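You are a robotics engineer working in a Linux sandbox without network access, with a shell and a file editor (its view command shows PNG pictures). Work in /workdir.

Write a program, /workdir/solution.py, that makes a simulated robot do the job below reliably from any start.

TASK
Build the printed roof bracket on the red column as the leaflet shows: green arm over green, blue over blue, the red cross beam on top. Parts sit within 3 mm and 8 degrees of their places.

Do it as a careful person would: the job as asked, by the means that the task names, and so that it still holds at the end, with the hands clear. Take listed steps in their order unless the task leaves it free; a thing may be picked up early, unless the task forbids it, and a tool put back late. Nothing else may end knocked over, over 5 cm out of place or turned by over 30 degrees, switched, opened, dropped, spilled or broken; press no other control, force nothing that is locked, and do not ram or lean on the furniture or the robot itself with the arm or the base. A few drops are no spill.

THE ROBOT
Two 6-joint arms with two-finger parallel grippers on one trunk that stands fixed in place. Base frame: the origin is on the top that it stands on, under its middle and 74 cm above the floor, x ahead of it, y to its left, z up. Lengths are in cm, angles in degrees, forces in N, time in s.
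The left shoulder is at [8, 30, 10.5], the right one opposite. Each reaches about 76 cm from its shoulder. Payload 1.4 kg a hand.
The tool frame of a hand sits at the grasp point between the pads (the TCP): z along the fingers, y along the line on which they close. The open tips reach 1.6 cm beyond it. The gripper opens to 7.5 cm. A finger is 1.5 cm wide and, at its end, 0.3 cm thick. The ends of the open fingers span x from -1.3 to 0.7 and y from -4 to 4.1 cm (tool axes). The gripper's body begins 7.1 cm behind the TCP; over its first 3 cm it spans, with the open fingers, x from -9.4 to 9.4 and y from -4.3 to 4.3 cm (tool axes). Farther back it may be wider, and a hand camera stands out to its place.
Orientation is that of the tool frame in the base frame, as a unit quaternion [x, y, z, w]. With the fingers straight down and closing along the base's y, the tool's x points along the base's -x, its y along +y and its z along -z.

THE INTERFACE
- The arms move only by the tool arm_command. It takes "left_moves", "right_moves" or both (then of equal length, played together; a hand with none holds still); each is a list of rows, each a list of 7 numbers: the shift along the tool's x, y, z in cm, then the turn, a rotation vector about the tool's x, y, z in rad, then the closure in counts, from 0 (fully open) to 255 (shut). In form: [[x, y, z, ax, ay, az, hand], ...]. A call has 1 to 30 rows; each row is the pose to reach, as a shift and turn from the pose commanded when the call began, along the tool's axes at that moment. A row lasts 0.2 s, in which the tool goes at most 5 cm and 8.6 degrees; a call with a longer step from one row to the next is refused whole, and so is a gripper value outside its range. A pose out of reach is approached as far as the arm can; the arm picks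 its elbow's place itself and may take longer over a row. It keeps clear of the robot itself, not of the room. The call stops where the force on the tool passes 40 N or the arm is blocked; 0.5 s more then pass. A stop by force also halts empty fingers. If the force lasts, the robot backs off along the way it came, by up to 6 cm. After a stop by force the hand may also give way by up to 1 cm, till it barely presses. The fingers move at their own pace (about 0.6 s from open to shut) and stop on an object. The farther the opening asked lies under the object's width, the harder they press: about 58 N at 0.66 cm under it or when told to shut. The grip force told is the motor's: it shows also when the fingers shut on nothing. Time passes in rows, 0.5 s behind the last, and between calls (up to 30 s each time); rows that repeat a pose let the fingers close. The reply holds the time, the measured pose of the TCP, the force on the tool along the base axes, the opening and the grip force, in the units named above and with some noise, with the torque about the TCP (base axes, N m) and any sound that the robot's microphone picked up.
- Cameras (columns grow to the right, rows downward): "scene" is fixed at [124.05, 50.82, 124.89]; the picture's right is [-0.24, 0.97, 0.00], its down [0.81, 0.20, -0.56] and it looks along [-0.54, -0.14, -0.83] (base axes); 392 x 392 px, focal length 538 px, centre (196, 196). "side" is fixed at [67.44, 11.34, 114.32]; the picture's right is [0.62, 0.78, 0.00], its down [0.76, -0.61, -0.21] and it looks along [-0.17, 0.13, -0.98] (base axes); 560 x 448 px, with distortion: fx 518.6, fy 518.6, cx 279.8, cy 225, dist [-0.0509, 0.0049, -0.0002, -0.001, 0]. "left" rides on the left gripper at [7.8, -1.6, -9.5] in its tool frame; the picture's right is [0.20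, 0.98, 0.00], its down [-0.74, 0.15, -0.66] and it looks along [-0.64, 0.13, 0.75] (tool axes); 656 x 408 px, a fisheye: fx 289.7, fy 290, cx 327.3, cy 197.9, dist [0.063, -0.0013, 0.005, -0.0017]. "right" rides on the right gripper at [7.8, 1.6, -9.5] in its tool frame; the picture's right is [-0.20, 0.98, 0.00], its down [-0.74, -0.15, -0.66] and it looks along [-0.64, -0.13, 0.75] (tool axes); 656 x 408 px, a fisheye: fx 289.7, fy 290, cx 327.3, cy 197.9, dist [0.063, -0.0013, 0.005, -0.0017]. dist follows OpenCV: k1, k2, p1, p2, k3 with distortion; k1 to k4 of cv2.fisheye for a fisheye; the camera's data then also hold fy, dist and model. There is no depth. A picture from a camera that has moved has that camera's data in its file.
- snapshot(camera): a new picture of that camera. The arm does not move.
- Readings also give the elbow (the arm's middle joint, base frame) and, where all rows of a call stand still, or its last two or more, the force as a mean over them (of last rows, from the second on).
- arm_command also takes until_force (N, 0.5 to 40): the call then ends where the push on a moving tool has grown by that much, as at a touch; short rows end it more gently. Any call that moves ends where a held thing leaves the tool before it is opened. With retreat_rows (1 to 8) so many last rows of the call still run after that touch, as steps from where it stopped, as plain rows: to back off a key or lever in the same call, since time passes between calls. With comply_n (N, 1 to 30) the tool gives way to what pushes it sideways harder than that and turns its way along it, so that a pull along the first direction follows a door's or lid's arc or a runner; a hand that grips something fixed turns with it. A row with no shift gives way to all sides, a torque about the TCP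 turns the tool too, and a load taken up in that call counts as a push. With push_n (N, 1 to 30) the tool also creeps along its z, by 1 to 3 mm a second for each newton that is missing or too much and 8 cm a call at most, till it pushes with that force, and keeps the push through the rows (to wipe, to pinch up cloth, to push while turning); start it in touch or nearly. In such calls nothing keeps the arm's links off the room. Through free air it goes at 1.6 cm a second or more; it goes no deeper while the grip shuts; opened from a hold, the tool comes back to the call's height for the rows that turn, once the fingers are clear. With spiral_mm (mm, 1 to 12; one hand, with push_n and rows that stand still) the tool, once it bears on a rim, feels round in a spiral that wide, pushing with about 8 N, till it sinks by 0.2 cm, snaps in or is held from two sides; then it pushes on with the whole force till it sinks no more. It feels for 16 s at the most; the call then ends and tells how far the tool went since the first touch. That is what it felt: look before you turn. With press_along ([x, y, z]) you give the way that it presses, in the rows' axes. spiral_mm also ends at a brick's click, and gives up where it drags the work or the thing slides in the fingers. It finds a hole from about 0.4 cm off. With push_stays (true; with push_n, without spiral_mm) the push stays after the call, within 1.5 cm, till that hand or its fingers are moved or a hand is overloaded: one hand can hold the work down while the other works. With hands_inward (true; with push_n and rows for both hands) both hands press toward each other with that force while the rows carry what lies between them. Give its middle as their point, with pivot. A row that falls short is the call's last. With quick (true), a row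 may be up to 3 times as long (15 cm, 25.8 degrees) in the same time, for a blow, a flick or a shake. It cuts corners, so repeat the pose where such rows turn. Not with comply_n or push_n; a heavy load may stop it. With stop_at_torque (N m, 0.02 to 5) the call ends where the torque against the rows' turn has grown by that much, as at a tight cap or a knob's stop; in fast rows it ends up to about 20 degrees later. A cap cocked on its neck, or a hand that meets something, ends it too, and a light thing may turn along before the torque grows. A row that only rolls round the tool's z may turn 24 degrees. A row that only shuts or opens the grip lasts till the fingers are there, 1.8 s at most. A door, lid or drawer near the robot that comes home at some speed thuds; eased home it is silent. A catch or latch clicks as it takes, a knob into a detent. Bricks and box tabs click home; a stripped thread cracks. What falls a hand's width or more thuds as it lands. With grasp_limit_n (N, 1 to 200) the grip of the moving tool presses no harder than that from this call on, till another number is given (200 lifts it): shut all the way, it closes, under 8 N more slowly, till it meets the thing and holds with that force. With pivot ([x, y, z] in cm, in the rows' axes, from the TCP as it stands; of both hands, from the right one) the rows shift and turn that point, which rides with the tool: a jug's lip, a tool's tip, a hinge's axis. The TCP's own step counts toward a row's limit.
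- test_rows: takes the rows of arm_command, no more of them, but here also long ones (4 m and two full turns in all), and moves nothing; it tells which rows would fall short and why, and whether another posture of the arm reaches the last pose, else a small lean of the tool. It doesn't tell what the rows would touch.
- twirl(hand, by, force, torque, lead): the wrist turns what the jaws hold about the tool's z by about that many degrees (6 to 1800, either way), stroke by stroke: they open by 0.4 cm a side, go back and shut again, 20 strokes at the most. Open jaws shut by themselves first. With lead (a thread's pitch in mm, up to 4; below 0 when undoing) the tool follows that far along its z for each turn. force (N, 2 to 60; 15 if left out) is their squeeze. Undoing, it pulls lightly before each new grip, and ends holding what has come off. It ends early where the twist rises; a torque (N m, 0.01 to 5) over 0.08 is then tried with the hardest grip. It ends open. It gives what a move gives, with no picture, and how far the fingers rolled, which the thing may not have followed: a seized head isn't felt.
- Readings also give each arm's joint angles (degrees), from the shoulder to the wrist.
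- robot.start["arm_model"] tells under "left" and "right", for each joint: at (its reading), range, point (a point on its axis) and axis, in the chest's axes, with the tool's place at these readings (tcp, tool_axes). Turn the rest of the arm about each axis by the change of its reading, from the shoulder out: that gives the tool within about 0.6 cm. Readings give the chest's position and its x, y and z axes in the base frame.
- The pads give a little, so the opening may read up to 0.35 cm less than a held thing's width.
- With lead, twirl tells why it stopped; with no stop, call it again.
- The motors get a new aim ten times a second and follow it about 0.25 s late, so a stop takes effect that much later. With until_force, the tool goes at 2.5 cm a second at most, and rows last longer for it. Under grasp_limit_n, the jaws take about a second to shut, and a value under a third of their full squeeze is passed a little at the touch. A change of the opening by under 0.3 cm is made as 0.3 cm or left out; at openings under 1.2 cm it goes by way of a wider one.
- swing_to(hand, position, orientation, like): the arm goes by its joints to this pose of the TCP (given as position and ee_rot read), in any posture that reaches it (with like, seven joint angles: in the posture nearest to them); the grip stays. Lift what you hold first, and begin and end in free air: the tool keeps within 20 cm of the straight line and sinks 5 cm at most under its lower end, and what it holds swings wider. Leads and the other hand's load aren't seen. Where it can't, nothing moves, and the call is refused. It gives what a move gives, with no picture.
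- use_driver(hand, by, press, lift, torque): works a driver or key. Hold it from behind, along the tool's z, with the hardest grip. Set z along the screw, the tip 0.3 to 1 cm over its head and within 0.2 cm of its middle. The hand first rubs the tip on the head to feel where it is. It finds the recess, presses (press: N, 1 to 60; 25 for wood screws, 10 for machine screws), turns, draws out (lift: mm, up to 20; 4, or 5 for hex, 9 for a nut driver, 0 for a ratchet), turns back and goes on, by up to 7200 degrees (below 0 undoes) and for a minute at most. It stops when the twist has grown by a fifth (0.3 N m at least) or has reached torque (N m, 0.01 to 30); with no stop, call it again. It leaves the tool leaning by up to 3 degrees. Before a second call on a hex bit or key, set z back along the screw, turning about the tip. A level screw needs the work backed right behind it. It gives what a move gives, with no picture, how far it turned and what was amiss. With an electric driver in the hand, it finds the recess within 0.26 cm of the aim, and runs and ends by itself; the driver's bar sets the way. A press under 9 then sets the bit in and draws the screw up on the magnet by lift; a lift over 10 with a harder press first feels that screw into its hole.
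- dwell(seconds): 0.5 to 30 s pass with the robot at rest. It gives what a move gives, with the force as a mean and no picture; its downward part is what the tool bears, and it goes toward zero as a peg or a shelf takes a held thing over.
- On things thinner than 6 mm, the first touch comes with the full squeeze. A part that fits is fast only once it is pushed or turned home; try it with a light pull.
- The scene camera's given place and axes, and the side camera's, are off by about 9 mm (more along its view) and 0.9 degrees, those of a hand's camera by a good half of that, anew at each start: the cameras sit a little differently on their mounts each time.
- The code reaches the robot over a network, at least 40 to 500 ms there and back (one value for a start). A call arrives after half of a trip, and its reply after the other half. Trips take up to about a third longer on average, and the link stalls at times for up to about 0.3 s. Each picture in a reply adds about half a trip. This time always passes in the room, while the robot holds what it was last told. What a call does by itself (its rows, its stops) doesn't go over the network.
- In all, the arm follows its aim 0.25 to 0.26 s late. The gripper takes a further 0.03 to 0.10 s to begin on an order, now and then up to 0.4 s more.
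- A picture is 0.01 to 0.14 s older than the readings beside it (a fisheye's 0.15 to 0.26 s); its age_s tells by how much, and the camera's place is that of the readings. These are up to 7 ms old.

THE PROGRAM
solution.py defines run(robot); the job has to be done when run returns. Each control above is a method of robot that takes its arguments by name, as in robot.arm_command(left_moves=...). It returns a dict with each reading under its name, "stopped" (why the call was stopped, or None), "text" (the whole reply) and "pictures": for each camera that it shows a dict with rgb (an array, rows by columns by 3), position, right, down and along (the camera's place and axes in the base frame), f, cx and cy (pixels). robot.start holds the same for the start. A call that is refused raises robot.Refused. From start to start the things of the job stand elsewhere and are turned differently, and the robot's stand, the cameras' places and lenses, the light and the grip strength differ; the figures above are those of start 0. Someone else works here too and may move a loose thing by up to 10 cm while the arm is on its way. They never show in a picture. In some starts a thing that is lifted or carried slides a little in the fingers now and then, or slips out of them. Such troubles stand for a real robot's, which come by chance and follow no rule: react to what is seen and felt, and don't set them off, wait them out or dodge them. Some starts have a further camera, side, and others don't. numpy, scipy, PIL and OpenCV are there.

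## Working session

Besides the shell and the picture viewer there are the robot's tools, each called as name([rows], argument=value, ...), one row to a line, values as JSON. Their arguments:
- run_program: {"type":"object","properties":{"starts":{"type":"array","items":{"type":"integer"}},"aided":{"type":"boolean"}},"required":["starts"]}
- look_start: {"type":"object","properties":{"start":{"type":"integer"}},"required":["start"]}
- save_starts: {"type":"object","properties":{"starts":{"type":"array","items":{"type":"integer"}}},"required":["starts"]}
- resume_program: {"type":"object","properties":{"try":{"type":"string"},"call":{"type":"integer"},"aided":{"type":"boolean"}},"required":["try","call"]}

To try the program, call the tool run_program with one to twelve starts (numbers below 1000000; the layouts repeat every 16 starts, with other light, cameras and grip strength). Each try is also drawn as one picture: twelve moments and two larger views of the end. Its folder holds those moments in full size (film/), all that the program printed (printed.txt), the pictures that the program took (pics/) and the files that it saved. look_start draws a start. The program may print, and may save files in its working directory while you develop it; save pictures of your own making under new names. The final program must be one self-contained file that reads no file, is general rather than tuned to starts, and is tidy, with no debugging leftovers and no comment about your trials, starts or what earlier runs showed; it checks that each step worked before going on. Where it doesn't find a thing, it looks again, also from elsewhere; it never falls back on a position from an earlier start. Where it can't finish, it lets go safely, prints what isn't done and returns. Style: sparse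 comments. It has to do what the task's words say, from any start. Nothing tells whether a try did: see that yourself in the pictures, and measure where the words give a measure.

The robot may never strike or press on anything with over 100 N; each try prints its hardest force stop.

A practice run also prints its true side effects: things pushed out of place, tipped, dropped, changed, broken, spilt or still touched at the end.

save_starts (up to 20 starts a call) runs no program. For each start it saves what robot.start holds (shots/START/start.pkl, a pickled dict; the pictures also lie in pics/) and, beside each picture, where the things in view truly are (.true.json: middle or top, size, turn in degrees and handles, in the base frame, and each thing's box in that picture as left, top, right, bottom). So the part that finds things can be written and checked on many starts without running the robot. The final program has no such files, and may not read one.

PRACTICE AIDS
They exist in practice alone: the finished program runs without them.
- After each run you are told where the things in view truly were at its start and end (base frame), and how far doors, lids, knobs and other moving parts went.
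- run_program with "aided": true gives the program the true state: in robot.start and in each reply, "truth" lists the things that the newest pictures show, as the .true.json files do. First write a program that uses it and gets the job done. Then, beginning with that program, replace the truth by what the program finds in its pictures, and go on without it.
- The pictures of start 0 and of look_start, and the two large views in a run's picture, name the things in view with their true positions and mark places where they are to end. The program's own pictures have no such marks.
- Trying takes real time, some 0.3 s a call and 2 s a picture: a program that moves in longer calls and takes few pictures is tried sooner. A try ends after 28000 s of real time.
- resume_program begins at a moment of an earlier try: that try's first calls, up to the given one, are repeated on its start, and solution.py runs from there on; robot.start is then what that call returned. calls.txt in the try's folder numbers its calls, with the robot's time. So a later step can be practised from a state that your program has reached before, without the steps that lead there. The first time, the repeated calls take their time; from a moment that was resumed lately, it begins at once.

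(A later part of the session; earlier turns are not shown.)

```bash
cd /workdir && cat s/f_hand.py
```

```text
# ---------------------------------------------------------------- looking, picking and putting

NEVER = -np.inf
SURVEY = [(0, 0), (-30, 0), (-55, -90), (-20, -90), (20, -90), (55, -90), (30, 0), (55, 90), (20, 90), (-20, 90), (-55, 90)]


def working_hand(robot):
    """The hand on whose side the parts lie."""
    picture = robot.start['pictures']['scene']
    for _ in range(3):
        top = TopView(View(picture, white_balance(picture)), camera_pose(picture), [], (35, 0), 80)
        found = top.find(lambda p: min(norm(p[:2] - foot[:2]) for foot in FOOT.values()) < 82 and p[0] > -8)
        if found:
            return 'left' if np.median([T[1, 3] for _, T in found]) > 0 else 'right'
        picture = robot.snapshot(camera='scene')['pictures']['scene']


def tower(swivel, roll):
    return TOWER + np.array([swivel, 0, 0, 0, 0, roll]) * DEG


class Handler:
    def __init__(self, robot, hand):
        start, idle = robot.start, 'right' if hand == 'left' else 'left'
        self.arm = Arm(robot, hand)
        self.scene = Scene(hand, inv(read_pose(start, hand)) @ camera_pose(start['pictures'][hand]))
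        self.room = Room(self.scene, idle, read_joints(start, idle))
        self.gain, self.view, self.seen, self.lookout = None, None, {}, None

    def look(self, **options):
        picture = self.arm.snapshot()
        if self.gain is None:
            self.gain = white_balance(picture)
        self.view = View(picture, self.gain)
        self.seen = self.scene.observe(self.view, self.arm.q, self.arm.gap, **options)

    def shows(self, part, least=.45):
        fitting, count = self.seen.get(part, (0, 0))
        return fitting > least and count >= 15

    def tool(self):
        return self.scene.tool(self.arm.q)

    def width(self):
        """How wide the held part is between the fingers."""
        return span(self.scene.held.kind, inv(self.scene.held.T))

    def slipped(self):
        return self.arm.gap < self.width() - .55

    def go(self, q):
        arm, held = self.arm, self.scene.held
        if not arm.in_step:
            arm.get_in_step()
        arm.travel(self.room.route(arm.q, q, arm.gap, held and Load(held.kind, held.T)))

    def glide(self, T, pace=.8, gain=0.):
        """Takes the tool straight to the pose."""
        start = self.scene.tool(self.arm.wanted)
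        twist = log(inv(start) @ T)
        q, slack = self.scene.joints_for(np.array([start @ exp(twist * s) for s in np.linspace(0, 1, 9)]))
        if slack[1:].min() < -1.5 * DEG:
            raise Setback('out of reach')
        self.arm.glide(q, pace, gain)

    def rise(self, height):
        """Goes straight up, as far as the arm reaches."""
        arm = self.arm
        q, slack = self.scene.joints_for(shift(z=np.linspace(0, height, 13)[1:]) @ self.scene.tool(arm.wanted))
        count = np.cumprod(slack > min(slack[0], 0) - .5 * DEG).sum()
        if count:
            arm.glide(np.vstack([arm.wanted, q[:count]]), .8)

    def home_in(self, T, frame, span, tolerance, tries=6):
        """Corrects the tool until what lies within `span` of the frame is where it should be."""
        for attempt in range(tries + 1):
            error = log(self.tool() @ inv(T))[3:], (self.tool() @ inv(T) @ frame - frame)[:3, 3]
            aside = norm(error[1][:2]) + span * abs(error[0][2])
            if attempt == tries or (aside < tolerance and abs(error[1][2]) + span * norm(error[0][:2]) < 4 * tolerance):
                return aside
            self.arm.nudge(self.scene.joints_for(T)[0])

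    def headroom(self, T, opening, part, load=None):
        """How high the tool can rise straight from this pose."""
        lifts = np.arange(LIFT, 6.6, .5)
        q, slack = self.scene.joints_for(shift(z=lifts) @ T)
        free = self.room.gaps(q, opening, self.room.solids([part]), load).min(1)
        clear = np.cumprod((slack > 1.5 * DEG) & (free > min(free[0], 1.5) - .05))
        return lifts[max(0, clear.sum() - 1)]

    def sights(self, kind, tools, grasps, points):
        """The share of the points that the camera sees past the fingers and the part, in each grasp."""
        mount = self.scene.mount
        P = apply(inv(tools @ mount), points)
        hand = hand_bodies(inv(mount), WIDTH[kind])
        free = [trace(hand + [Body(SHAPES[kind][0], inv(grasp @ mount), None)], rays)[1] < 0
                for grasp, rays in zip(grasps, unit(P))]
        return (free & (self.view.sample(self.view.valid, P) > 0)).mean(1)

    def survey(self):
        arm, scene, views = self.arm, self.scene, []
        first = arm.q, arm.gap

        def swing(q):
            arm.travel([(np.linspace(arm.q, q, 40), np.full(40, FAR))])

        swing(tower(arm.q[0] / DEG, 0))
        arm.get_in_step()
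        for i, posture in enumerate(SURVEY):
            arm.closure = 190 if i == 1 else 0
            swing(tower(*posture))
            self.look(fingers=i < 3)
            views.append((self.view, arm.q))
        scene.observe(View(arm.robot.start['pictures'][arm.hand], self.gain), *first)
        scene.table = Map(scene, views)
        leaflet, score = scene.table.find_leaflet()
        if score > 35:
            scene.leaflet = leaflet @ shift(y=-.4)
        self.lookout = Lookout(arm.snapshot('scene'), scene.parts)

    def viewpoints(self, target, distances):
        """Postures, well clear of everything, from which the hand's camera looks at the target; farther off if need be."""
        random, scene, held, found = self.room.random, self.scene, self.scene.held, np.zeros((0, 6))
        for farther in (0, 0, 5, 10, 15, 20, 25):
            angles = random.uniform((-180, -10, -20), (180, 55, 20), (400, 3)) * DEG
            tools = turn(Z, angles[:, 0]) @ turn(Y, -angles[:, 1]) @ turn(X, angles[:, 2]) @ DOWN
            # A load hides the middle of the picture.
            aims = unit(random.normal(size=(400, 3)) * (.5, .4, 0) * bool(held) + (0, 0, 1))
            cameras = tools @ scene.mount
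            sight = (cameras[:, :3, :3] * aims[:, None]).sum(2)
            eyes = target - sight * (random.uniform(*distances, (400, 1)) + farther)
            tools = shift(*(eyes - cameras[:, :3, 3]).T) @ tools
            q, slack = scene.joints_for(tools)
            usable = (slack > 3 * DEG) & (sight[:, 2] < -.35) & (tools[:, 0, 3] > min(0, target[0] - 10))
            if held and usable.any():
                grasps = [inv(held.T)] * usable.sum()
                usable[usable] = self.sights(held.kind, tools[usable], grasps, target + box((-2, 2), (-2, 2), (-1, 1))) == 1
            q = q[usable]
            free = self.room.gaps(q, 7.5, self.room.solids(), held and Load(held.kind, held.T)).min(1)
            found = np.vstack([found, q[free > FAR - .3]])
            if len(found) >= 15:
                break
        return found

    def inspect(self, target, count, distances=(22, 30), done=lambda: False):
        """Looks at a point from sides that differ as much as they can."""
        postures, used = self.viewpoints(target, distances), [self.arm.q]
        for _ in range(count if len(postures) else 0):
            eyes = self.scene.camera(postures)
            novelty = distance(eyes[:, None], self.scene.camera(np.array(used))).min(1)
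            used.append(postures[(np.minimum(novelty, 22) - .08 * self.room.apart(postures, self.arm.q)).argmax()])
            self.go(used[-1])
            if self.arm.gap < 5 and not self.scene.held:
                self.arm.open(7.5)
            self.look()
            if done():
                return

    def silhouette(self, kind):
        scene, arm = self.scene, self.arm
        return Silhouette(self.view, scene.camera(arm.q), scene.bodies(arm.q, arm.gap), SHAPES[kind][-1].colour)

    def examine(self, kind, point):
        """Looks at a patch of the part's colour from several sides, to make out how it lies."""
        scene, looks, silhouettes = self.scene, [], []

        def note():
            looks.append((self.view, self.arm.q, self.arm.gap))
            silhouettes.append(self.silhouette(kind))

        self.inspect(point, 4, (18, 29), note)
        return kind not in scene.missing() or scene.adopt(kind, likely_poses(kind, silhouettes, point, self.room.random), looks)

    def expect(self, part, T):
        """Checks that a part that may have tumbled lies as it should."""
        scene = self.scene
        scene.dropped.add(part.kind)
        scene.reset(part, *lying(T))
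        part.lead = 0
        self.look()
        if part in scene.parts and not self.shows(part, .7):
            scene.forget(part)

    def approach(self, T):
        """Takes the tool to the pose, and makes sure that nothing has been moved meanwhile."""
        scene = self.scene
        self.go(scene.joints_for(T)[0])
        gone = self.lookout.gone(self.arm.snapshot('scene'), [p for p in scene.parts if not scene.fixed(p)])
        if gone:
            raise Lost(gone[0])

    def hover_over(self, part, T, opening):
        """Goes to above the tool pose and makes sure that the part still lies there."""
        planned, lift = part.T, self.headroom(T, opening, part)
        if self.arm.gap > opening + .5:
            self.arm.open(opening)
        self.approach(shift(z=lift) @ T)
        self.arm.open(opening)
        self.look(fingers=True)
        self.confirm(part, planned)
        return lift

    def confirm(self, part, planned):
        if not self.shows(part, .35):
            raise Lost(part)
        moved = log(inv(planned) @ part.T)
        if norm(moved[:3]) > 1.5 or norm(moved[3:]) > 12 * DEG:
            raise Setback(f'the {part.kind} lies otherwise than thought')

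    def pick(self, part, grasp, least=SPARE):
        arm, scene, room, kind = self.arm, self.scene, self.room, part.kind
        width = span(kind, grasp)

        def tool(lift):
            return shift(z=lift) @ part.T @ shift(z=np.minimum(lift, .3) * (width < 1)) @ grasp

        q = scene.joints_for(tool(np.array([0, 1.2, 2.4])))[0]
        spare = next((s for s in (1.8, 1.5, 1.2) if s > least and width + s <= 7.5
                      and room.gaps(q, width + s, room.solids([part]))[:, :-1].min() > s / 2.5), least)
        lift = self.hover_over(part, tool(0), width + spare)
        if rate(room, kind, part.T, grasp[None], room.solids([part]), .12, least)[0][0] == NEVER:
            raise Setback(f'no room for the fingers at the {kind}')
        self.glide(tool(3))
        self.home_in(tool(3), tool(3), 2, .1, 3)
        self.glide(tool(1.5), .5)
        self.glide(tool(.4), .5, gain=1)
        planned = part.T
        self.look(search=False)
        self.confirm(part, planned)
        self.glide(tool(0), .5, gain=1)
        self.home_in(tool(0), tool(0), 2, .06, 3)
        if distance(self.tool(), tool(0)) > .45:
            raise Setback(f'the fingers did not get round the {kind}')
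        q = arm.q
        arm.shut()
        if abs(arm.gap - width + .1) > .35:
            arm.open(width + spare)
            raise Lost(part)
        scene.take(part, q)
        self.rise(lift)

    def drag(self, part, contact, pull):
        """Draws the part nearer under the shut fingers. They come down on the move, or they would tip it back."""
        grasp = inv(part.T) @ contact
        self.hover_over(part, contact, .3)
        self.arm.shut()
        contact = part.T @ grasp
        self.glide(shift(z=1.6) @ contact)
        self.glide(shift(z=.8) @ contact, .4, gain=1)
        planned = part.T
        self.look(search=False)
        self.confirm(part, planned)
        contact = part.T @ grasp
        self.home_in(shift(z=.35) @ contact, contact, 0, .07, 5)
        self.glide(shift(*unit(pull[:2]), -PRESS) @ contact, .4)
        self.glide(shift(*pull[:2], -PRESS) @ contact, .5)
        self.rise(PRESS + 5)
        self.expect(part, shift(*(pull - .5 * unit(pull))) @ part.T)

    def sweep(self, part, grasp, start, end, move):
        """Lowers the held stick behind the part, and pushes the part along with its side."""
        scene, stick, planned = self.scene, self.scene.held, part.T
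        self.approach(shift(z=LIFT) @ start @ grasp)
        if not self.watch_load():
            raise Awkward(stick)
        if part not in scene.parts or distance(part.T, planned) > .8:
            raise Setback(f'the {part.kind} lies otherwise than thought')
        self.glide(self.holding(start, 1.2))
        self.glide(self.holding(start), .4, gain=1)
        self.glide(self.holding(end), .5)
        self.rise(LIFT)
        flush = (heading(start) - heading(part.T) + np.pi / 4) % (np.pi / 2) - np.pi / 4 + heading(inv(start) @ end)
        scene.reset(part, *lying(shift(*part.centre() + move) @ turn(Z, flush) @ shift(*-part.centre()) @ part.T))
        part.lead = 0
        self.inspect(part.centre(), 1)

    def watch_load(self):
        """Looks, and takes note if the part has slid in the fingers."""
        part = self.scene.held
        if self.slipped():
            raise Setback('the fingers are empty')
        before = part.T
        self.scene.loosen(part, (.04, .01, .04), (.2, .5, .2))
        self.look(search=False)
        if misfit(part.kind, part.T, before)[1] > 45 * DEG:
            raise Setback(f'the {part.kind} is held otherwise than thought')
        return self.shows(part)

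    def tipped(self):
        """How far the end of any built arm has risen, as it does when something bears on its other end."""
        scene = self.scene
        arms = [p for p in scene.parts if p.place is not None and 'arm' in p.kind]
        if not arms:
            return 0.
        free = {p: (p.T, spread(p.T, (.15, .15, .3), (4, 4, 1))) for p in scene.parts if p.place}
        fit = scene.fit(View(self.arm.snapshot(), self.gain), self.arm.q, self.arm.gap, free, {'finger'})
        rises = [1. if share(fit, p) < .35 else (apply(fit.poses[p], ends) - apply(p.T, ends))[:, 2].max()
                 for p in arms for ends in [box(np.array([-1, 1]) * p.shapes[0].high[0], [0], [1.2])]
                 if fit.expected.get(p, 0) >= 30 and self.seen[p][0] > .7]
        return max(rises, default=0.)

    def wiggle(self, frame):
        """Eases off, and comes down again in small circles."""
        wanted, angles = self.scene.tool(self.arm.wanted), np.arange(1, 31) * np.pi / 4
        size = np.interp(angles, (0, 6, 16, angles[-1]), (.1, .22, .2, 0))
        eased = (self.tool() - wanted)[2, 3] * np.interp(angles, (0, 5, 17), (1, .8, 0))
        moves = (shift(z=eased) @ frame @ shift(size * np.cos(angles), size * np.sin(angles))
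                 @ turn(Z, 5 * DEG * size * np.sin(angles / 1.5)))
        self.arm.shake(self.scene.joints_for(moves @ inv(frame) @ wanted)[0])

    def holding(self, T, lift=0.):
        """The tool's pose when the held part, turned as it is, hangs `lift` above T."""
        part = self.scene.held
        return shift(z=lift) @ nearest_twin(part.kind, T, self.tool() @ part.T) @ inv(part.T)

    def align(self, T, lift, tolerance, tries):
        reach = max(4, .7 * self.scene.held.shapes[0].high[0])
        self.home_in(self.holding(T, lift), shift(z=lift) @ T, reach, tolerance, tries)

    def lower(self, goal, lift, watch=False):
        """Lowers the held part to `lift` above the goal, wiggling it in where it catches."""
        def caught():
            return self.tool()[2, 3] - T[2, 3] > .25 or (watch and self.tipped() > .45)

        T = self.holding(goal, lift)
        self.glide(T, .3)
        if .1 < self.tool()[2, 3] - T[2, 3] < .4:
            self.glide(shift(z=T[2, 3] - self.tool()[2, 3]) @ T, .3)
        if caught():
            self.wiggle(T @ self.scene.held.T)
            if caught():
                raise Jammed(f'the {self.scene.held.kind} does not go in')

    def bring(self, goal, depth=0.):
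        """Brings the held part close over goal(), into which it is to sink by `depth`; tells the headroom there."""
        scene, part = self.scene, self.scene.held
        kind, planned, width = part.kind, goal(), self.width()

        def tool(lift):
            return shift(z=lift) @ goal() @ twin @ inv(part.T)

        def check():
            if not self.watch_load() and depth:
                raise Awkward(part)
            if distance(goal(), planned) > 1.2:
                raise Setback('the base stands otherwise than thought')
            bracket = [p for p in scene.parts if p.kind == 'base' or p.place is not None]
            if depth and not any(map(self.shows, bracket)):
                raise Lost(bracket[0]) if len(bracket) == 1 and self.seen[bracket[0]][1] > 30 else Awkward(part)
            q, slack = scene.joints_for(tool(np.array([0, depth + .4])))
            if slack.min() < 0 or self.room.gaps(q, width + SPARE, self.room.solids()).min() < 0:
                raise Awkward(part)

        score, (twin,) = rate(self.room, kind, planned, inv(part.T)[None], self.room.solids(), ease=.15)
        if score[0] == NEVER:
            raise Awkward(part)
        lift = self.headroom(tool(0), width + SPARE, part, Load(kind, part.T))
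        self.approach(tool(lift))
        check()
        self.glide(tool(min(lift, depth + 1.3)))
        self.glide(tool(depth + .8), .4, gain=1)
        self.glide(tool(depth + .4), .4, gain=1)
        if depth:
            check()
        return lift

    def release(self, height):
        """Lets go of the part, which comes to rest at this height."""
        scene, part = self.scene, self.scene.held
        self.arm.open(self.width() + 1.2)
        T, scene.held = self.tool() @ part.T, None
        scene.reset(part, shift(z=height - T[2, 3]) @ T, spread(T, (.2, .2, .2), (2, 2, 2)))

    def lay(self, T):
        """Puts the held part on the table."""
        lift = self.bring(lambda: T)
        self.glide(self.holding(T), .4, gain=1)
        self.release(T[2, 3])
        self.rise(lift)

    def back_off(self):
        """Rises straight out of any narrow place."""
        arm, held = self.arm, self.scene.held
        if self.room.gaps(arm.q[None], arm.gap, self.room.solids(), held and Load(held.kind, held.T)).min() < 1:
            arm.wanted = arm.aim
            self.rise(4)
```

```bash
cd /workdir && cat s/d_room.py s/e_arm.py
```

```text
# ---------------------------------------------------------------- keeping clear

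def balls(radius, xs, ys, zs):
    return np.pad(box(xs, ys, zs), ((0, 0), (0, 1)), constant_values=radius)


def finger_balls():
    rows = [balls(1.5, np.linspace(-8.2, -.3, 7), [1.3], [-5.6])]
    for z in (1.45, 1.1, .7, .25, -.3, -1, -1.8, -2.7, -3.6):
        front, back, inner, outer = (np.interp(-z, -FINGER_SECTIONS[:, 0], FINGER_SECTIONS[:, k]) for k in (1, 2, 3, 4))
        r = (outer - inner) / 2
        rows.append(balls(r, np.linspace(front - r, back + r, 4 if z > .5 else 6), [inner + r], [z]))
    return np.vstack(rows)


# The arm as balls (x, y, z, radius) in the frames of its links, and one finger.
LINK_BALLS = [np.vstack([balls(2.9, [0], [0], np.arange(8, 24, 1.5)), balls(4, [0], [0], [UPPER])]),
              balls(3.5, np.linspace(5, FORE, 10), [0], [FORE_RISE]),
              balls(3.6, [0, 3, 6], [0], [-WRIST, -3.5]),
              np.vstack([balls(1.8, np.linspace(-8, -.5, 5), np.linspace(-2.9, 2.9, 4), [-8.6]),
                         balls(3.3, [-4.4], [0], [-11.5, -14, -16.6]), balls(1.5, [1.5, 3.5], [0], [-10.3])])]
CAMERA_BALLS = np.array([[8.4, 1.7, -10.3, 1.9], [5.8, 1.2, -10.3, 1.5]])
FINGER_BALLS = finger_balls()
FAR = 3.
TOWER = np.array([0, -5, 68, 86, 0, 0]) * DEG
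Solid = namedtuple('Solid', 'shape T padding', defaults=[0.])
Load = namedtuple('Load', 'kind T')


def within_limits(q):
    return np.clip(q, np.maximum(LOWEST + DEG, (-9, -9, STRAIGHT + 10 * DEG, -9, -9, -9)), HIGHEST - DEG)


def solids_of(kind, T, padding=0.):
    return [Solid(shape, T, padding) for shape in SHAPES[kind]]


class Room:
    """Tells how far the arm and its load stay from everything else, and finds ways through."""

    def __init__(self, scene, idle_hand, idle_q):
        self.scene, self.random, self.failures = scene, np.random.default_rng(0), []
        self.hand_balls = np.vstack([LINK_BALLS[3], CAMERA_BALLS * (1, np.sign(scene.mount[1, 3]), 1, 1)])
        idle = np.vstack([apply(T, b[:, :3]) for T, b in zip(links(idle_hand, idle_q), LINK_BALLS)]
                         + [FOOT[idle_hand], links(idle_hand, idle_q)[3][:3, 3]])
        foot = shift(*FOOT[scene.hand][:2])
        pieces = [(idle[:, None] + box((-6, 6), (-5, 5), (-4, 4))).reshape(-1, 3),
                  discs((4.6, 0), (4.6, 9), sides=12), discs((4.6, 9), (5.3, 20), (6.3, 40), (6.3, 90), sides=12),
                  apply(foot, box((-4.5, 4.5), (-10.5, 10.5), (0, 1.5))), apply(foot, discs((4.5, 0), (4.5, 7), sides=8))]
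        self.robot = [Solid(Shape(OTHER, [piece], step=9), np.eye(4)) for piece in pieces]
        self.stray_base = Shape(OTHER, [discs((19, 0), (19, 2.2), (12, 8.3), sides=12)], step=9)
        self.stray_part = Shape(OTHER, [discs((19, 0), (19, 2.5), sides=12)], step=9)

    def solids(self, without=()):
        scene = self.scene
        solids = self.robot + [s for p in scene.parts if p is not scene.held and p not in without
                               for s in solids_of(p.kind, p.T)]
        if scene.leaflet is not None:
            solids.append(Solid(LEAFLET, scene.leaflet))
        return solids + [Solid(self.stray_base if kind == 'base' else self.stray_part, shift(*scene.last_seen[kind][:2]))
                         for kind in scene.missing() if kind in scene.last_seen and (kind == 'base' or not scene.held)]

    def gaps(self, q, opening, solids, load=None):
        """For each posture the free distance, up to FAR, to each solid, to the arm itself and to the table."""
        frames = self.scene.links(q)
        half = np.broadcast_to(opening, len(q)) / 2
        groups = list(zip(frames, LINK_BALLS[:3] + [self.hand_balls]))
        groups += [(frames[3] @ shift(y=side * half), FINGER_BALLS * (1, side, 1, 1)) for side in (-1, 1)]
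        if load:
            shape = SHAPES[load.kind][0]
            groups.append((frames[3] @ load.T, np.pad(shape.points[::8], ((0, 0), (0, 1)), constant_values=.1)))
        free = np.full((len(q), len(solids) + 2), FAR)
        limits = np.array([(c.min(0), c.max(0)) for s in solids for c in [apply(s.T, s.shape.corners)]]).reshape(-1, 2, 3)
        for k, (frame, spheres) in enumerate(groups):
            P, r = apply(frame, spheres[:, :3]), spheres[:, 3]
            reach = r.max() + FAR
            near = ((P.min(1)[:, None] - reach < limits[:, 1]) & (P.max(1)[:, None] + reach > limits[:, 0])).all(2)
            for i in np.flatnonzero(near.any(0)):
                rows = np.flatnonzero(near[:, i])
                n, m = np.nonzero(norm(P[rows] - np.clip(P[rows], *limits[i]), axis=2) < r + FAR)
                shape, T, padding = solids[i]
                np.minimum.at(free[:, i], rows[n], shape.distance(apply(inv(T), P[rows[n], m])) - r[m] - padding)
            if k > 1:
                local = apply(inv(frames[0]), P)
                beside = norm(local - np.clip(local, 0, (0, 0, UPPER)), axis=2) - r - 4.5
                free[:, -2] = np.minimum(free[:, -2], beside.min(1))
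            free[:, -1] = np.minimum(free[:, -1], (P[..., 2] - r).min(1))
        return free

    def apart(self, a, b):
        """A rough measure of how far the hand travels between postures."""
        weights = np.array([25, 20, 15, 12, 12, 9])
        return distance(links(self.scene.hand, a)[3], links(self.scene.hand, b)[3]) + .5 * norm((a - b) * weights, axis=-1)

    def stations(self, start, goal, count):
        random, ends = self.random, self.scene.tool(np.array([start, goal]))
        above = shift(z=np.array([1.5, 3, 5, 8, 12]))[:, None] @ ends
        moves = random.normal(size=(count, 6)) * random.uniform(.2, 1, (count, 1)) * (6, 6, 6, .3, .3, .3)
        around_ends = [shift(*m[:2], abs(m[2])) @ ends[i % 2] @ exp(m * (0, 0, 0, 1, 1, 1)) for i, m in enumerate(moves)]
        q, slack = self.scene.joints_for(np.concatenate([above.reshape(-1, 4, 4), around_ends]))
        between = start + (goal - start) * np.clip(random.uniform(-.15, 1.15, (count, 1)), 0, 1)
        between += (TOWER - between) * (0, 1, 1, 1, 1, 0) * random.uniform(0, 1, (count, 1)) ** 1.5
        between += random.normal(size=(count, 6)) * random.uniform(0, 1, (count, 1)) * np.array([8, 8, 10, 14, 12, 12]) * DEG
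        return np.vstack([q[slack > DEG], within_limits(between)])

    def thread(self, ends, clear):
        """Stations through narrow places: trees of free legs grow from both ends until they meet."""
        nodes, ways, random = ends, [[0], [1]], self.random
        for side in [0, 1] * 20:
            mine, others = ([i for i, way in enumerate(ways) if way[0] == s] for s in (side, 1 - side))
            joins = others[-3:] + list(random.choice(others, 3))
            nearby = nodes[random.choice(mine[-40:], 40)] + random.normal(size=(40, 6)) * np.array([8, 10, 14, 18, 20, 25]) * DEG
            targets = np.vstack([nodes[joins], within_limits(nearby), self.stations(*ends, 4)[-4:]])
            lengths = self.apart(targets[:, None], nodes[mine])
            origins, lengths = np.array(mine)[lengths.argmin(1)], lengths.min(1) + 1e-6
            legs, done, alive = targets - nodes[origins], np.zeros(len(targets)), np.arange(len(targets))
            while len(alive):
                onward = np.minimum(1, done[alive] + 1.2 / lengths[alive])
                free = clear(nodes[origins[alive]] + onward[:, None] * legs[alive])
                done[alive[free]] = onward[free]
                alive = alive[free & (onward < 1)]
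            for k, join in enumerate(joins):
                if done[k] == 1:
                    return nodes[ways[origins[k]][1:] + ways[join][1:]]
            grown = np.flatnonzero(done * lengths > 2)
            ways += [ways[origins[k]] + [len(ways) + n] for n, k in enumerate(grown)]
            nodes = np.vstack([nodes, nodes[origins[grown]] + .8 * done[grown, None] * legs[grown]])
        return nodes[:0]

    def route(self, start, goal, opening, load=None):
        """Straight legs in joint space, each as postures with their free distances."""
        solids, ends, table = self.solids(), np.array([start, goal]), self.scene.table
        tight = self.gaps(ends, opening, solids, load)

        def inland(q):
            return table.lookup(table.room, (self.scene.tool(q) @ load.T)[:, :3, 3]) if load else np.full(len(q), 9.)

        def check(q, extra=0.):
            free = self.gaps(q, opening, solids, load)
            away = self.apart(q[:, None], ends)[..., None]
            needed = np.minimum(margin, (tight - .15 + margin / 15 * away).min(1))
            over_table = inland(q) >= np.minimum(5 * (margin - 1), (inland(ends) - 1 + away[..., 0] / 10).min(1))
            return (free >= needed + extra).all(1) & over_table, free.min(1)

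        for count, margin in ((30, 1.8), (50, 1.8), (0, 1.8), (0, 1.3), (0, .8)):
            nodes = self.stations(start, goal, count) if count else self.thread(ends, lambda q: check(q, .1)[0])
            nodes = np.vstack([ends, nodes[check(nodes)[0]]])
            cost, legs = self.apart(nodes[:, None], nodes) + 2, {}
            for _ in range(2 * count or 400):
                before = dijkstra(cost, indices=0, return_predecessors=True)[1]
                if before[1] < 0:
                    break
                way = [1]
                while way[0]:
                    way.insert(0, before[way[0]])
                for i, j in zip(way, way[1:]):
                    if (i, j) not in legs:
                        q = np.linspace(nodes[i], nodes[j], 3 + int(cost[i, j] / 1.5))
                        clear, free = check(q)
                        if not clear.all():
                            cost[i, j] = cost[j, i] = np.inf
                            break
                        legs[i, j] = q, free
                else:
                    return [legs[leg] for leg in zip(way, way[1:])]
        self.failures.append(goal)
        raise Setback('no free way')


# ---------------------------------------------------------------- grasps

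PAD_MIDDLE = np.array([-.4, 0, .7])
PAD = np.array([[x, 0, z] for z in np.arange(1.5, -1, -.2) for x in np.arange(.4, max(-1.9, z - 2.2), -.2)])
WIDTH = {kind: 1.74 if kind == 'cross beam' else 2 * shapes[-1].high[1] for kind, shapes in SHAPES.items()}
SPARE, LIFT = .8, 3.5


def span(kind, grasps):
    """How wide the part is between the fingers in each grasp."""
    widths = np.array([.8, WIDTH[kind], 2.41] if 'arm' in kind else [WIDTH[kind]] * 3)
    return widths[np.abs(grasps[..., :3, 1]).argmax(-1)]


def grasp_table(kind, frames, middle=PAD_MIDDLE, least=.6):
    """Tool poses, in the part's frame, that close along the y of the frames, and how well each holds the part."""
    poses = (np.array(frames)[:, None] @ turn(Y, np.arange(0, 360, 7.5) * DEG) @ DOWN @ shift(*-middle)).reshape(-1, 4, 4)
    pads = apply(poses @ shift(y=span(kind, poses) / 2 - .05), PAD)
    touch = SHAPES[kind][-1].distance(pads.reshape(-1, 3)).reshape(len(poses), -1) < 0
    area = touch.sum(1) * .04
    centre = (apply(poses, PAD) * touch[..., None]).sum(1) / touch.sum(1, keepdims=True).clip(1)
    merits = np.minimum(area, 2.6) / 1.3 - .15 * norm(centre[:, :2], axis=1) * (span(kind, poses) > 1)
    return poses[area > least], merits[area > least]


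def usual_grasps(kind):
    half = int(SHAPES[kind][0].high[0])
    along = {'base': [0], 'block': [0], 'cap': [-1.6, 0, 1.6]}.get(kind, np.arange(1 - half, half, 1 if half < 7 else 1.5))
    heights = {'base': (5, 5.8), 'block': (1.15, 1.4, 1.65), 'cap': (1.7, 2.1)}.get(kind, (1.25, 1.55, 1.85))
    return grasp_table(kind, [side @ shift(x, 0, z) for side in QUARTER[:1 + (kind == 'block')] for x in along for z in heights])


def tumbled_grasps(kind):
    """Grasps of a part that lies otherwise than upright. An arm on its side can only be set upright by a peg."""
    if 'arm' not in kind:
        across, heights = ((-.7, -.35, 0, .35, .7), (.6, .9, 1.3)) if kind == 'block' else ((-1.6, 0, 1.6), (1.2, 1.7, 2.1))
        return grasp_table(kind, [side @ shift(x, 0, z) for side in QUARTER[:1 + (kind == 'block')] for x in across for z in heights])
    peg = SHAPES[kind][0].high[0] - PEG_INSET
    body = grasp_table(kind, [shift(x, y, 1.2) @ turn(X, angle) for x in (-2.8, 2.8)
                              for y, angle in ((-.4, np.pi / 2), (.4, np.pi / 2), (0, 0))])
    pegs = grasp_table(kind, [shift(x, y, z) @ QUARTER[1] for x in (-peg, peg) for y in (-.36, -.18, 0, .18, .36)
                              for z in (2.95, 3.02, 3.1)], np.array([0, 0, 1.6]), .15)
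    return np.concatenate([body[0], pegs[0]]), np.r_[body[1], 12 * np.minimum(pegs[1] - .3, 0)]


GRASPS = {kind: usual_grasps(kind) for kind in SHAPES}
TUMBLED_GRASPS = {kind: GRASPS[kind] if kind in ('base', 'cross beam') else tumbled_grasps(kind) for kind in GRASPS}


def grasps_at(kind, T):
    return (GRASPS if T[2, 2] > .8 else TUMBLED_GRASPS)[kind]


def twins(kind):
    return np.array(QUARTER[::4 // FOLDS[kind]])


def spare_for(skew):
    return SPARE + 1.8 * abs(skew)


def skewed(kind, grasps, angle):
    """Grasps of an upright part with one finger higher than the other. The closing fingers tip the part to suit."""
    frames = shift(z=1.5) @ turn(Z, np.arctan2(-grasps[:, 0, 1], grasps[:, 1, 1]))
    rise = (WIDTH[kind] + spare_for(angle)) / 2 * abs(np.sin(angle))
    return shift(z=rise) @ frames @ turn(X, angle) @ inv(frames) @ grasps


def rate(room, kind, T, grasps, solids, ease=0., spare=SPARE):
    """How well each grasp suits the part at this pose (-inf: not at all), and the turn of the part that suits best."""
    tools = T @ twins(kind)[:, None] @ grasps
    score = np.full(tools.shape[:2], -np.inf)
    index = np.argwhere(tools[..., 2, 2] < -.4)
    lifted = shift(z=np.linspace(0, LIFT, 4))[:, None] @ tools[tuple(index.T)]
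    q, slack = room.scene.joints_for(lifted)
    slack = slack.min(0) / DEG
    alive, free = np.flatnonzero(slack > 2 - 10 * ease), np.full(len(index), FAR)
    widths = span(kind, grasps)[index[:, 1]]
    for postures in q:
        if len(alive):
            gaps = room.gaps(postures[alive], widths[alive] + spare, solids + solids_of(kind, T)) + ease
            gaps[:, -3] += .25 * (widths[alive] < 1)
            free[alive] = np.minimum(free[alive], np.delete(gaps, (-3, -1), 1).min(1))
            alive = alive[(gaps.min(1) > .2) & (gaps[:, -3] > .3) & (gaps[:, -1] > .28)]
    lean = np.arcsin(-lifted[0, alive, 2, 0]) / (45 * DEG)
    failed = sum(np.exp(-room.apart(q[:, alive], posture).min(0) / 4) for posture in room.failures[-6:])
    score[tuple(index[alive].T)] = (np.minimum(free[alive], 1.2) + np.minimum(slack[alive] / 8, 1)
                                    - .6 * (lean - .1) ** 2 - .7 * failed - 2.2)
    return score.max(0), twins(kind)[score.argmax(0)]


SHUT_TIPS = np.array([[x, side * np.interp(z, (-2, 0, 1.6), (1., .53, .2)), z] for side in (-1, 1)
                      for z in np.arange(1.6, -1.5, -.25) for x in np.linspace(.5, max(-3.5, z - 2.1), 9)])
PRESS = .8


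def drags(room, part):
    """Tool poses in which the flat of the shut fingers bears on the part's top, where it does, and their merits."""
    scene, centre, shape = room.scene, part.centre(), part.shapes[0]
    out = centre - FOOT[scene.hand]
    frame = shift(*centre[:2], apply(part.T, shape.corners)[:, 2].max()) @ turn(Z, np.arctan2(out[1], out[0]))
    ahead, aside, swing, pitch, roll = np.array(list(itertools.product(
        np.arange(.8, 4.4, .5), np.arange(-1.5, 1.6, .5), (-24, -12, 0, 12, 24), range(38, 75, 4),
        (-110, -100, -90, -80, -70, 70, 80, 90, 100, 110)))).T
    tools = (frame @ shift(ahead, aside) @ turn(Z, swing * DEG) @ turn(Y, -pitch * DEG) @ DOWN @ turn(Z, roll * DEG)
             @ shift(z=-1.6))
    slack = scene.joints_for(tools)[1]
    keep = room.random.permutation(np.flatnonzero(slack > 0))[:4000]
    tools, sky = tools[keep], apply(inv(part.T), centre[None] + (0, 0, 1000))[0]
    sight = apply(inv(part.T) @ tools, SHUT_TIPS) - sky
    drops = shape.cast(sky, unit(sight).reshape(-1, 3)).reshape(sight.shape[:2]) - norm(sight, axis=2)
    first, drop = drops.argmin(1), np.minimum(drops.min(1), 9)
    tools = shift(z=-drop) @ tools
    touch = (apply(tools, SHUT_TIPS[first, None])[:, 0] - centre) * (1, 1, 0)
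    slack = scene.joints_for(shift(z=np.array([[-PRESS], [0], [2.5]])) @ tools)[1].min(0) / DEG
    on_flat = 1.6 - SHUT_TIPS[first, 2]
    # The part can't tip sideways if the flat is close above it on both sides of its middle.
    across, close = apply(inv(frame) @ tools, SHUT_TIPS)[..., 1], drops < drop[:, None] + .35
    cover = np.minimum(np.where(close, across, -3).max(1), np.where(close, -across, -3).max(1))
    merits = (.8 * np.minimum(on_flat, .8) + .4 * np.minimum(on_flat, 2) + 1.2 * np.minimum(cover, 1.3)
              - .01 * np.abs(np.abs(roll[keep]) - 90) - .015 * pitch[keep] + .05 * np.minimum(slack, 10))
    usable = (drop < 9) & (norm(touch, axis=1) > .7) & (slack > 0)
    return tools[usable], touch[usable], merits[usable]
# ---------------------------------------------------------------- moving

class Arm:
    """Moves one arm so that its readings follow given postures."""

    def __init__(self, robot, hand):
        self.robot, self.hand, self.closure = robot, hand, 0
        self.read(robot.start)
        self.lose_track()

    def read(self, reply):
        self.reply, self.q, self.gap = reply, read_joints(reply, self.hand), reply[self.hand + '_finger_gap']

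    def lose_track(self):
        self.aim, self.wanted, self.in_step = self.q, self.q, False

    def get_in_step(self):
        """Rows count from the commanded pose, which only an absolute move makes known again."""
        T = links(self.hand, self.aim)[3]
        try:
            self.read(self.robot.swing_to(hand=self.hand, position=T[:3, 3].tolist(),
                                          orientation=Rotation.from_matrix(T[:3, :3]).as_quat().tolist(),
                                          like=list(self.reply[self.hand + '_joint angles'])))
            self.in_step = True
        except self.robot.Refused:
            pass

    def play(self, aims, **options):
        for first in range(0, len(aims), 30):
            chunk = np.array(aims[first:first + 30])
            rows = log(inv(links(self.hand, self.aim)[3]) @ links(self.hand, chunk)[3]).tolist()
            try:
                self.read(self.robot.arm_command(**{self.hand + '_moves': [r + [self.closure] for r in rows]}, **options))
            except self.robot.Refused as refusal:
                self.lose_track()
                raise Setback(str(refusal))
            self.aim = chunk[-1]
            short = [key for key in self.reply if 'out of reach' in key]
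            if self.reply['stopped'] or short:
                self.lose_track()
                raise Setback(self.reply['stopped'] or short[0])

    def paced(self, postures, pace):
        """The path in rows of `pace` cm, shorter ones near its ends."""
        tools = links(self.hand, postures)[3]
        steps = log(inv(tools[:-1]) @ tools[1:])
        lengths = np.maximum(norm(steps[:, :3], axis=1), 27 * norm(steps[:, 3:], axis=1))
        rows = np.r_[0, np.cumsum(lengths / pace + 1e-9)]
        count = int(np.ceil(rows[-1])) + 2
        speed = np.minimum(np.minimum(np.arange(count) + 1, count - np.arange(count)), 2.5)
        at = np.cumsum(speed) / speed.sum() * rows[-1]
        return np.stack([np.interp(at, rows, joint) for joint in postures.T], 1)

    def travel(self, legs):
        aims = np.vstack([self.paced(q, np.clip(1.1 * np.minimum(free[1:], free[:-1]), .7, 3.2)) for q, free in legs])
        aims += np.linspace(1, 0, len(aims))[:, None] * (self.aim - legs[0][0][0])
        self.wanted = legs[-1][0][-1]
        self.play(list(aims) + [aims[-1]])

    def glide(self, postures, pace, gain=0.):
        """Goes along, making up for `gain` times the error that the last move left."""
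        offset = self.aim - self.wanted + gain * (self.wanted - self.q)
        aims = self.paced(postures, pace) + offset
        self.wanted = postures[-1]
        self.play(aims)

    def nudge(self, goal):
        self.wanted = goal
        self.play([self.aim + np.clip(.8 * (goal - self.q), -3 * DEG, 3 * DEG)] * 2)

    def shake(self, postures):
        self.play(postures + self.aim - self.wanted)

    def open(self, gap):
        self.closure = int(np.clip(255 * (1 - gap / 7.5), 0, 255))
        self.play([self.aim])

    def shut(self):
        self.closure = 255
        self.play([self.aim], grasp_limit_n=40)

    def snapshot(self, camera=None):
        return self.robot.snapshot(camera=camera or self.hand)['pictures'][camera or self.hand]
```

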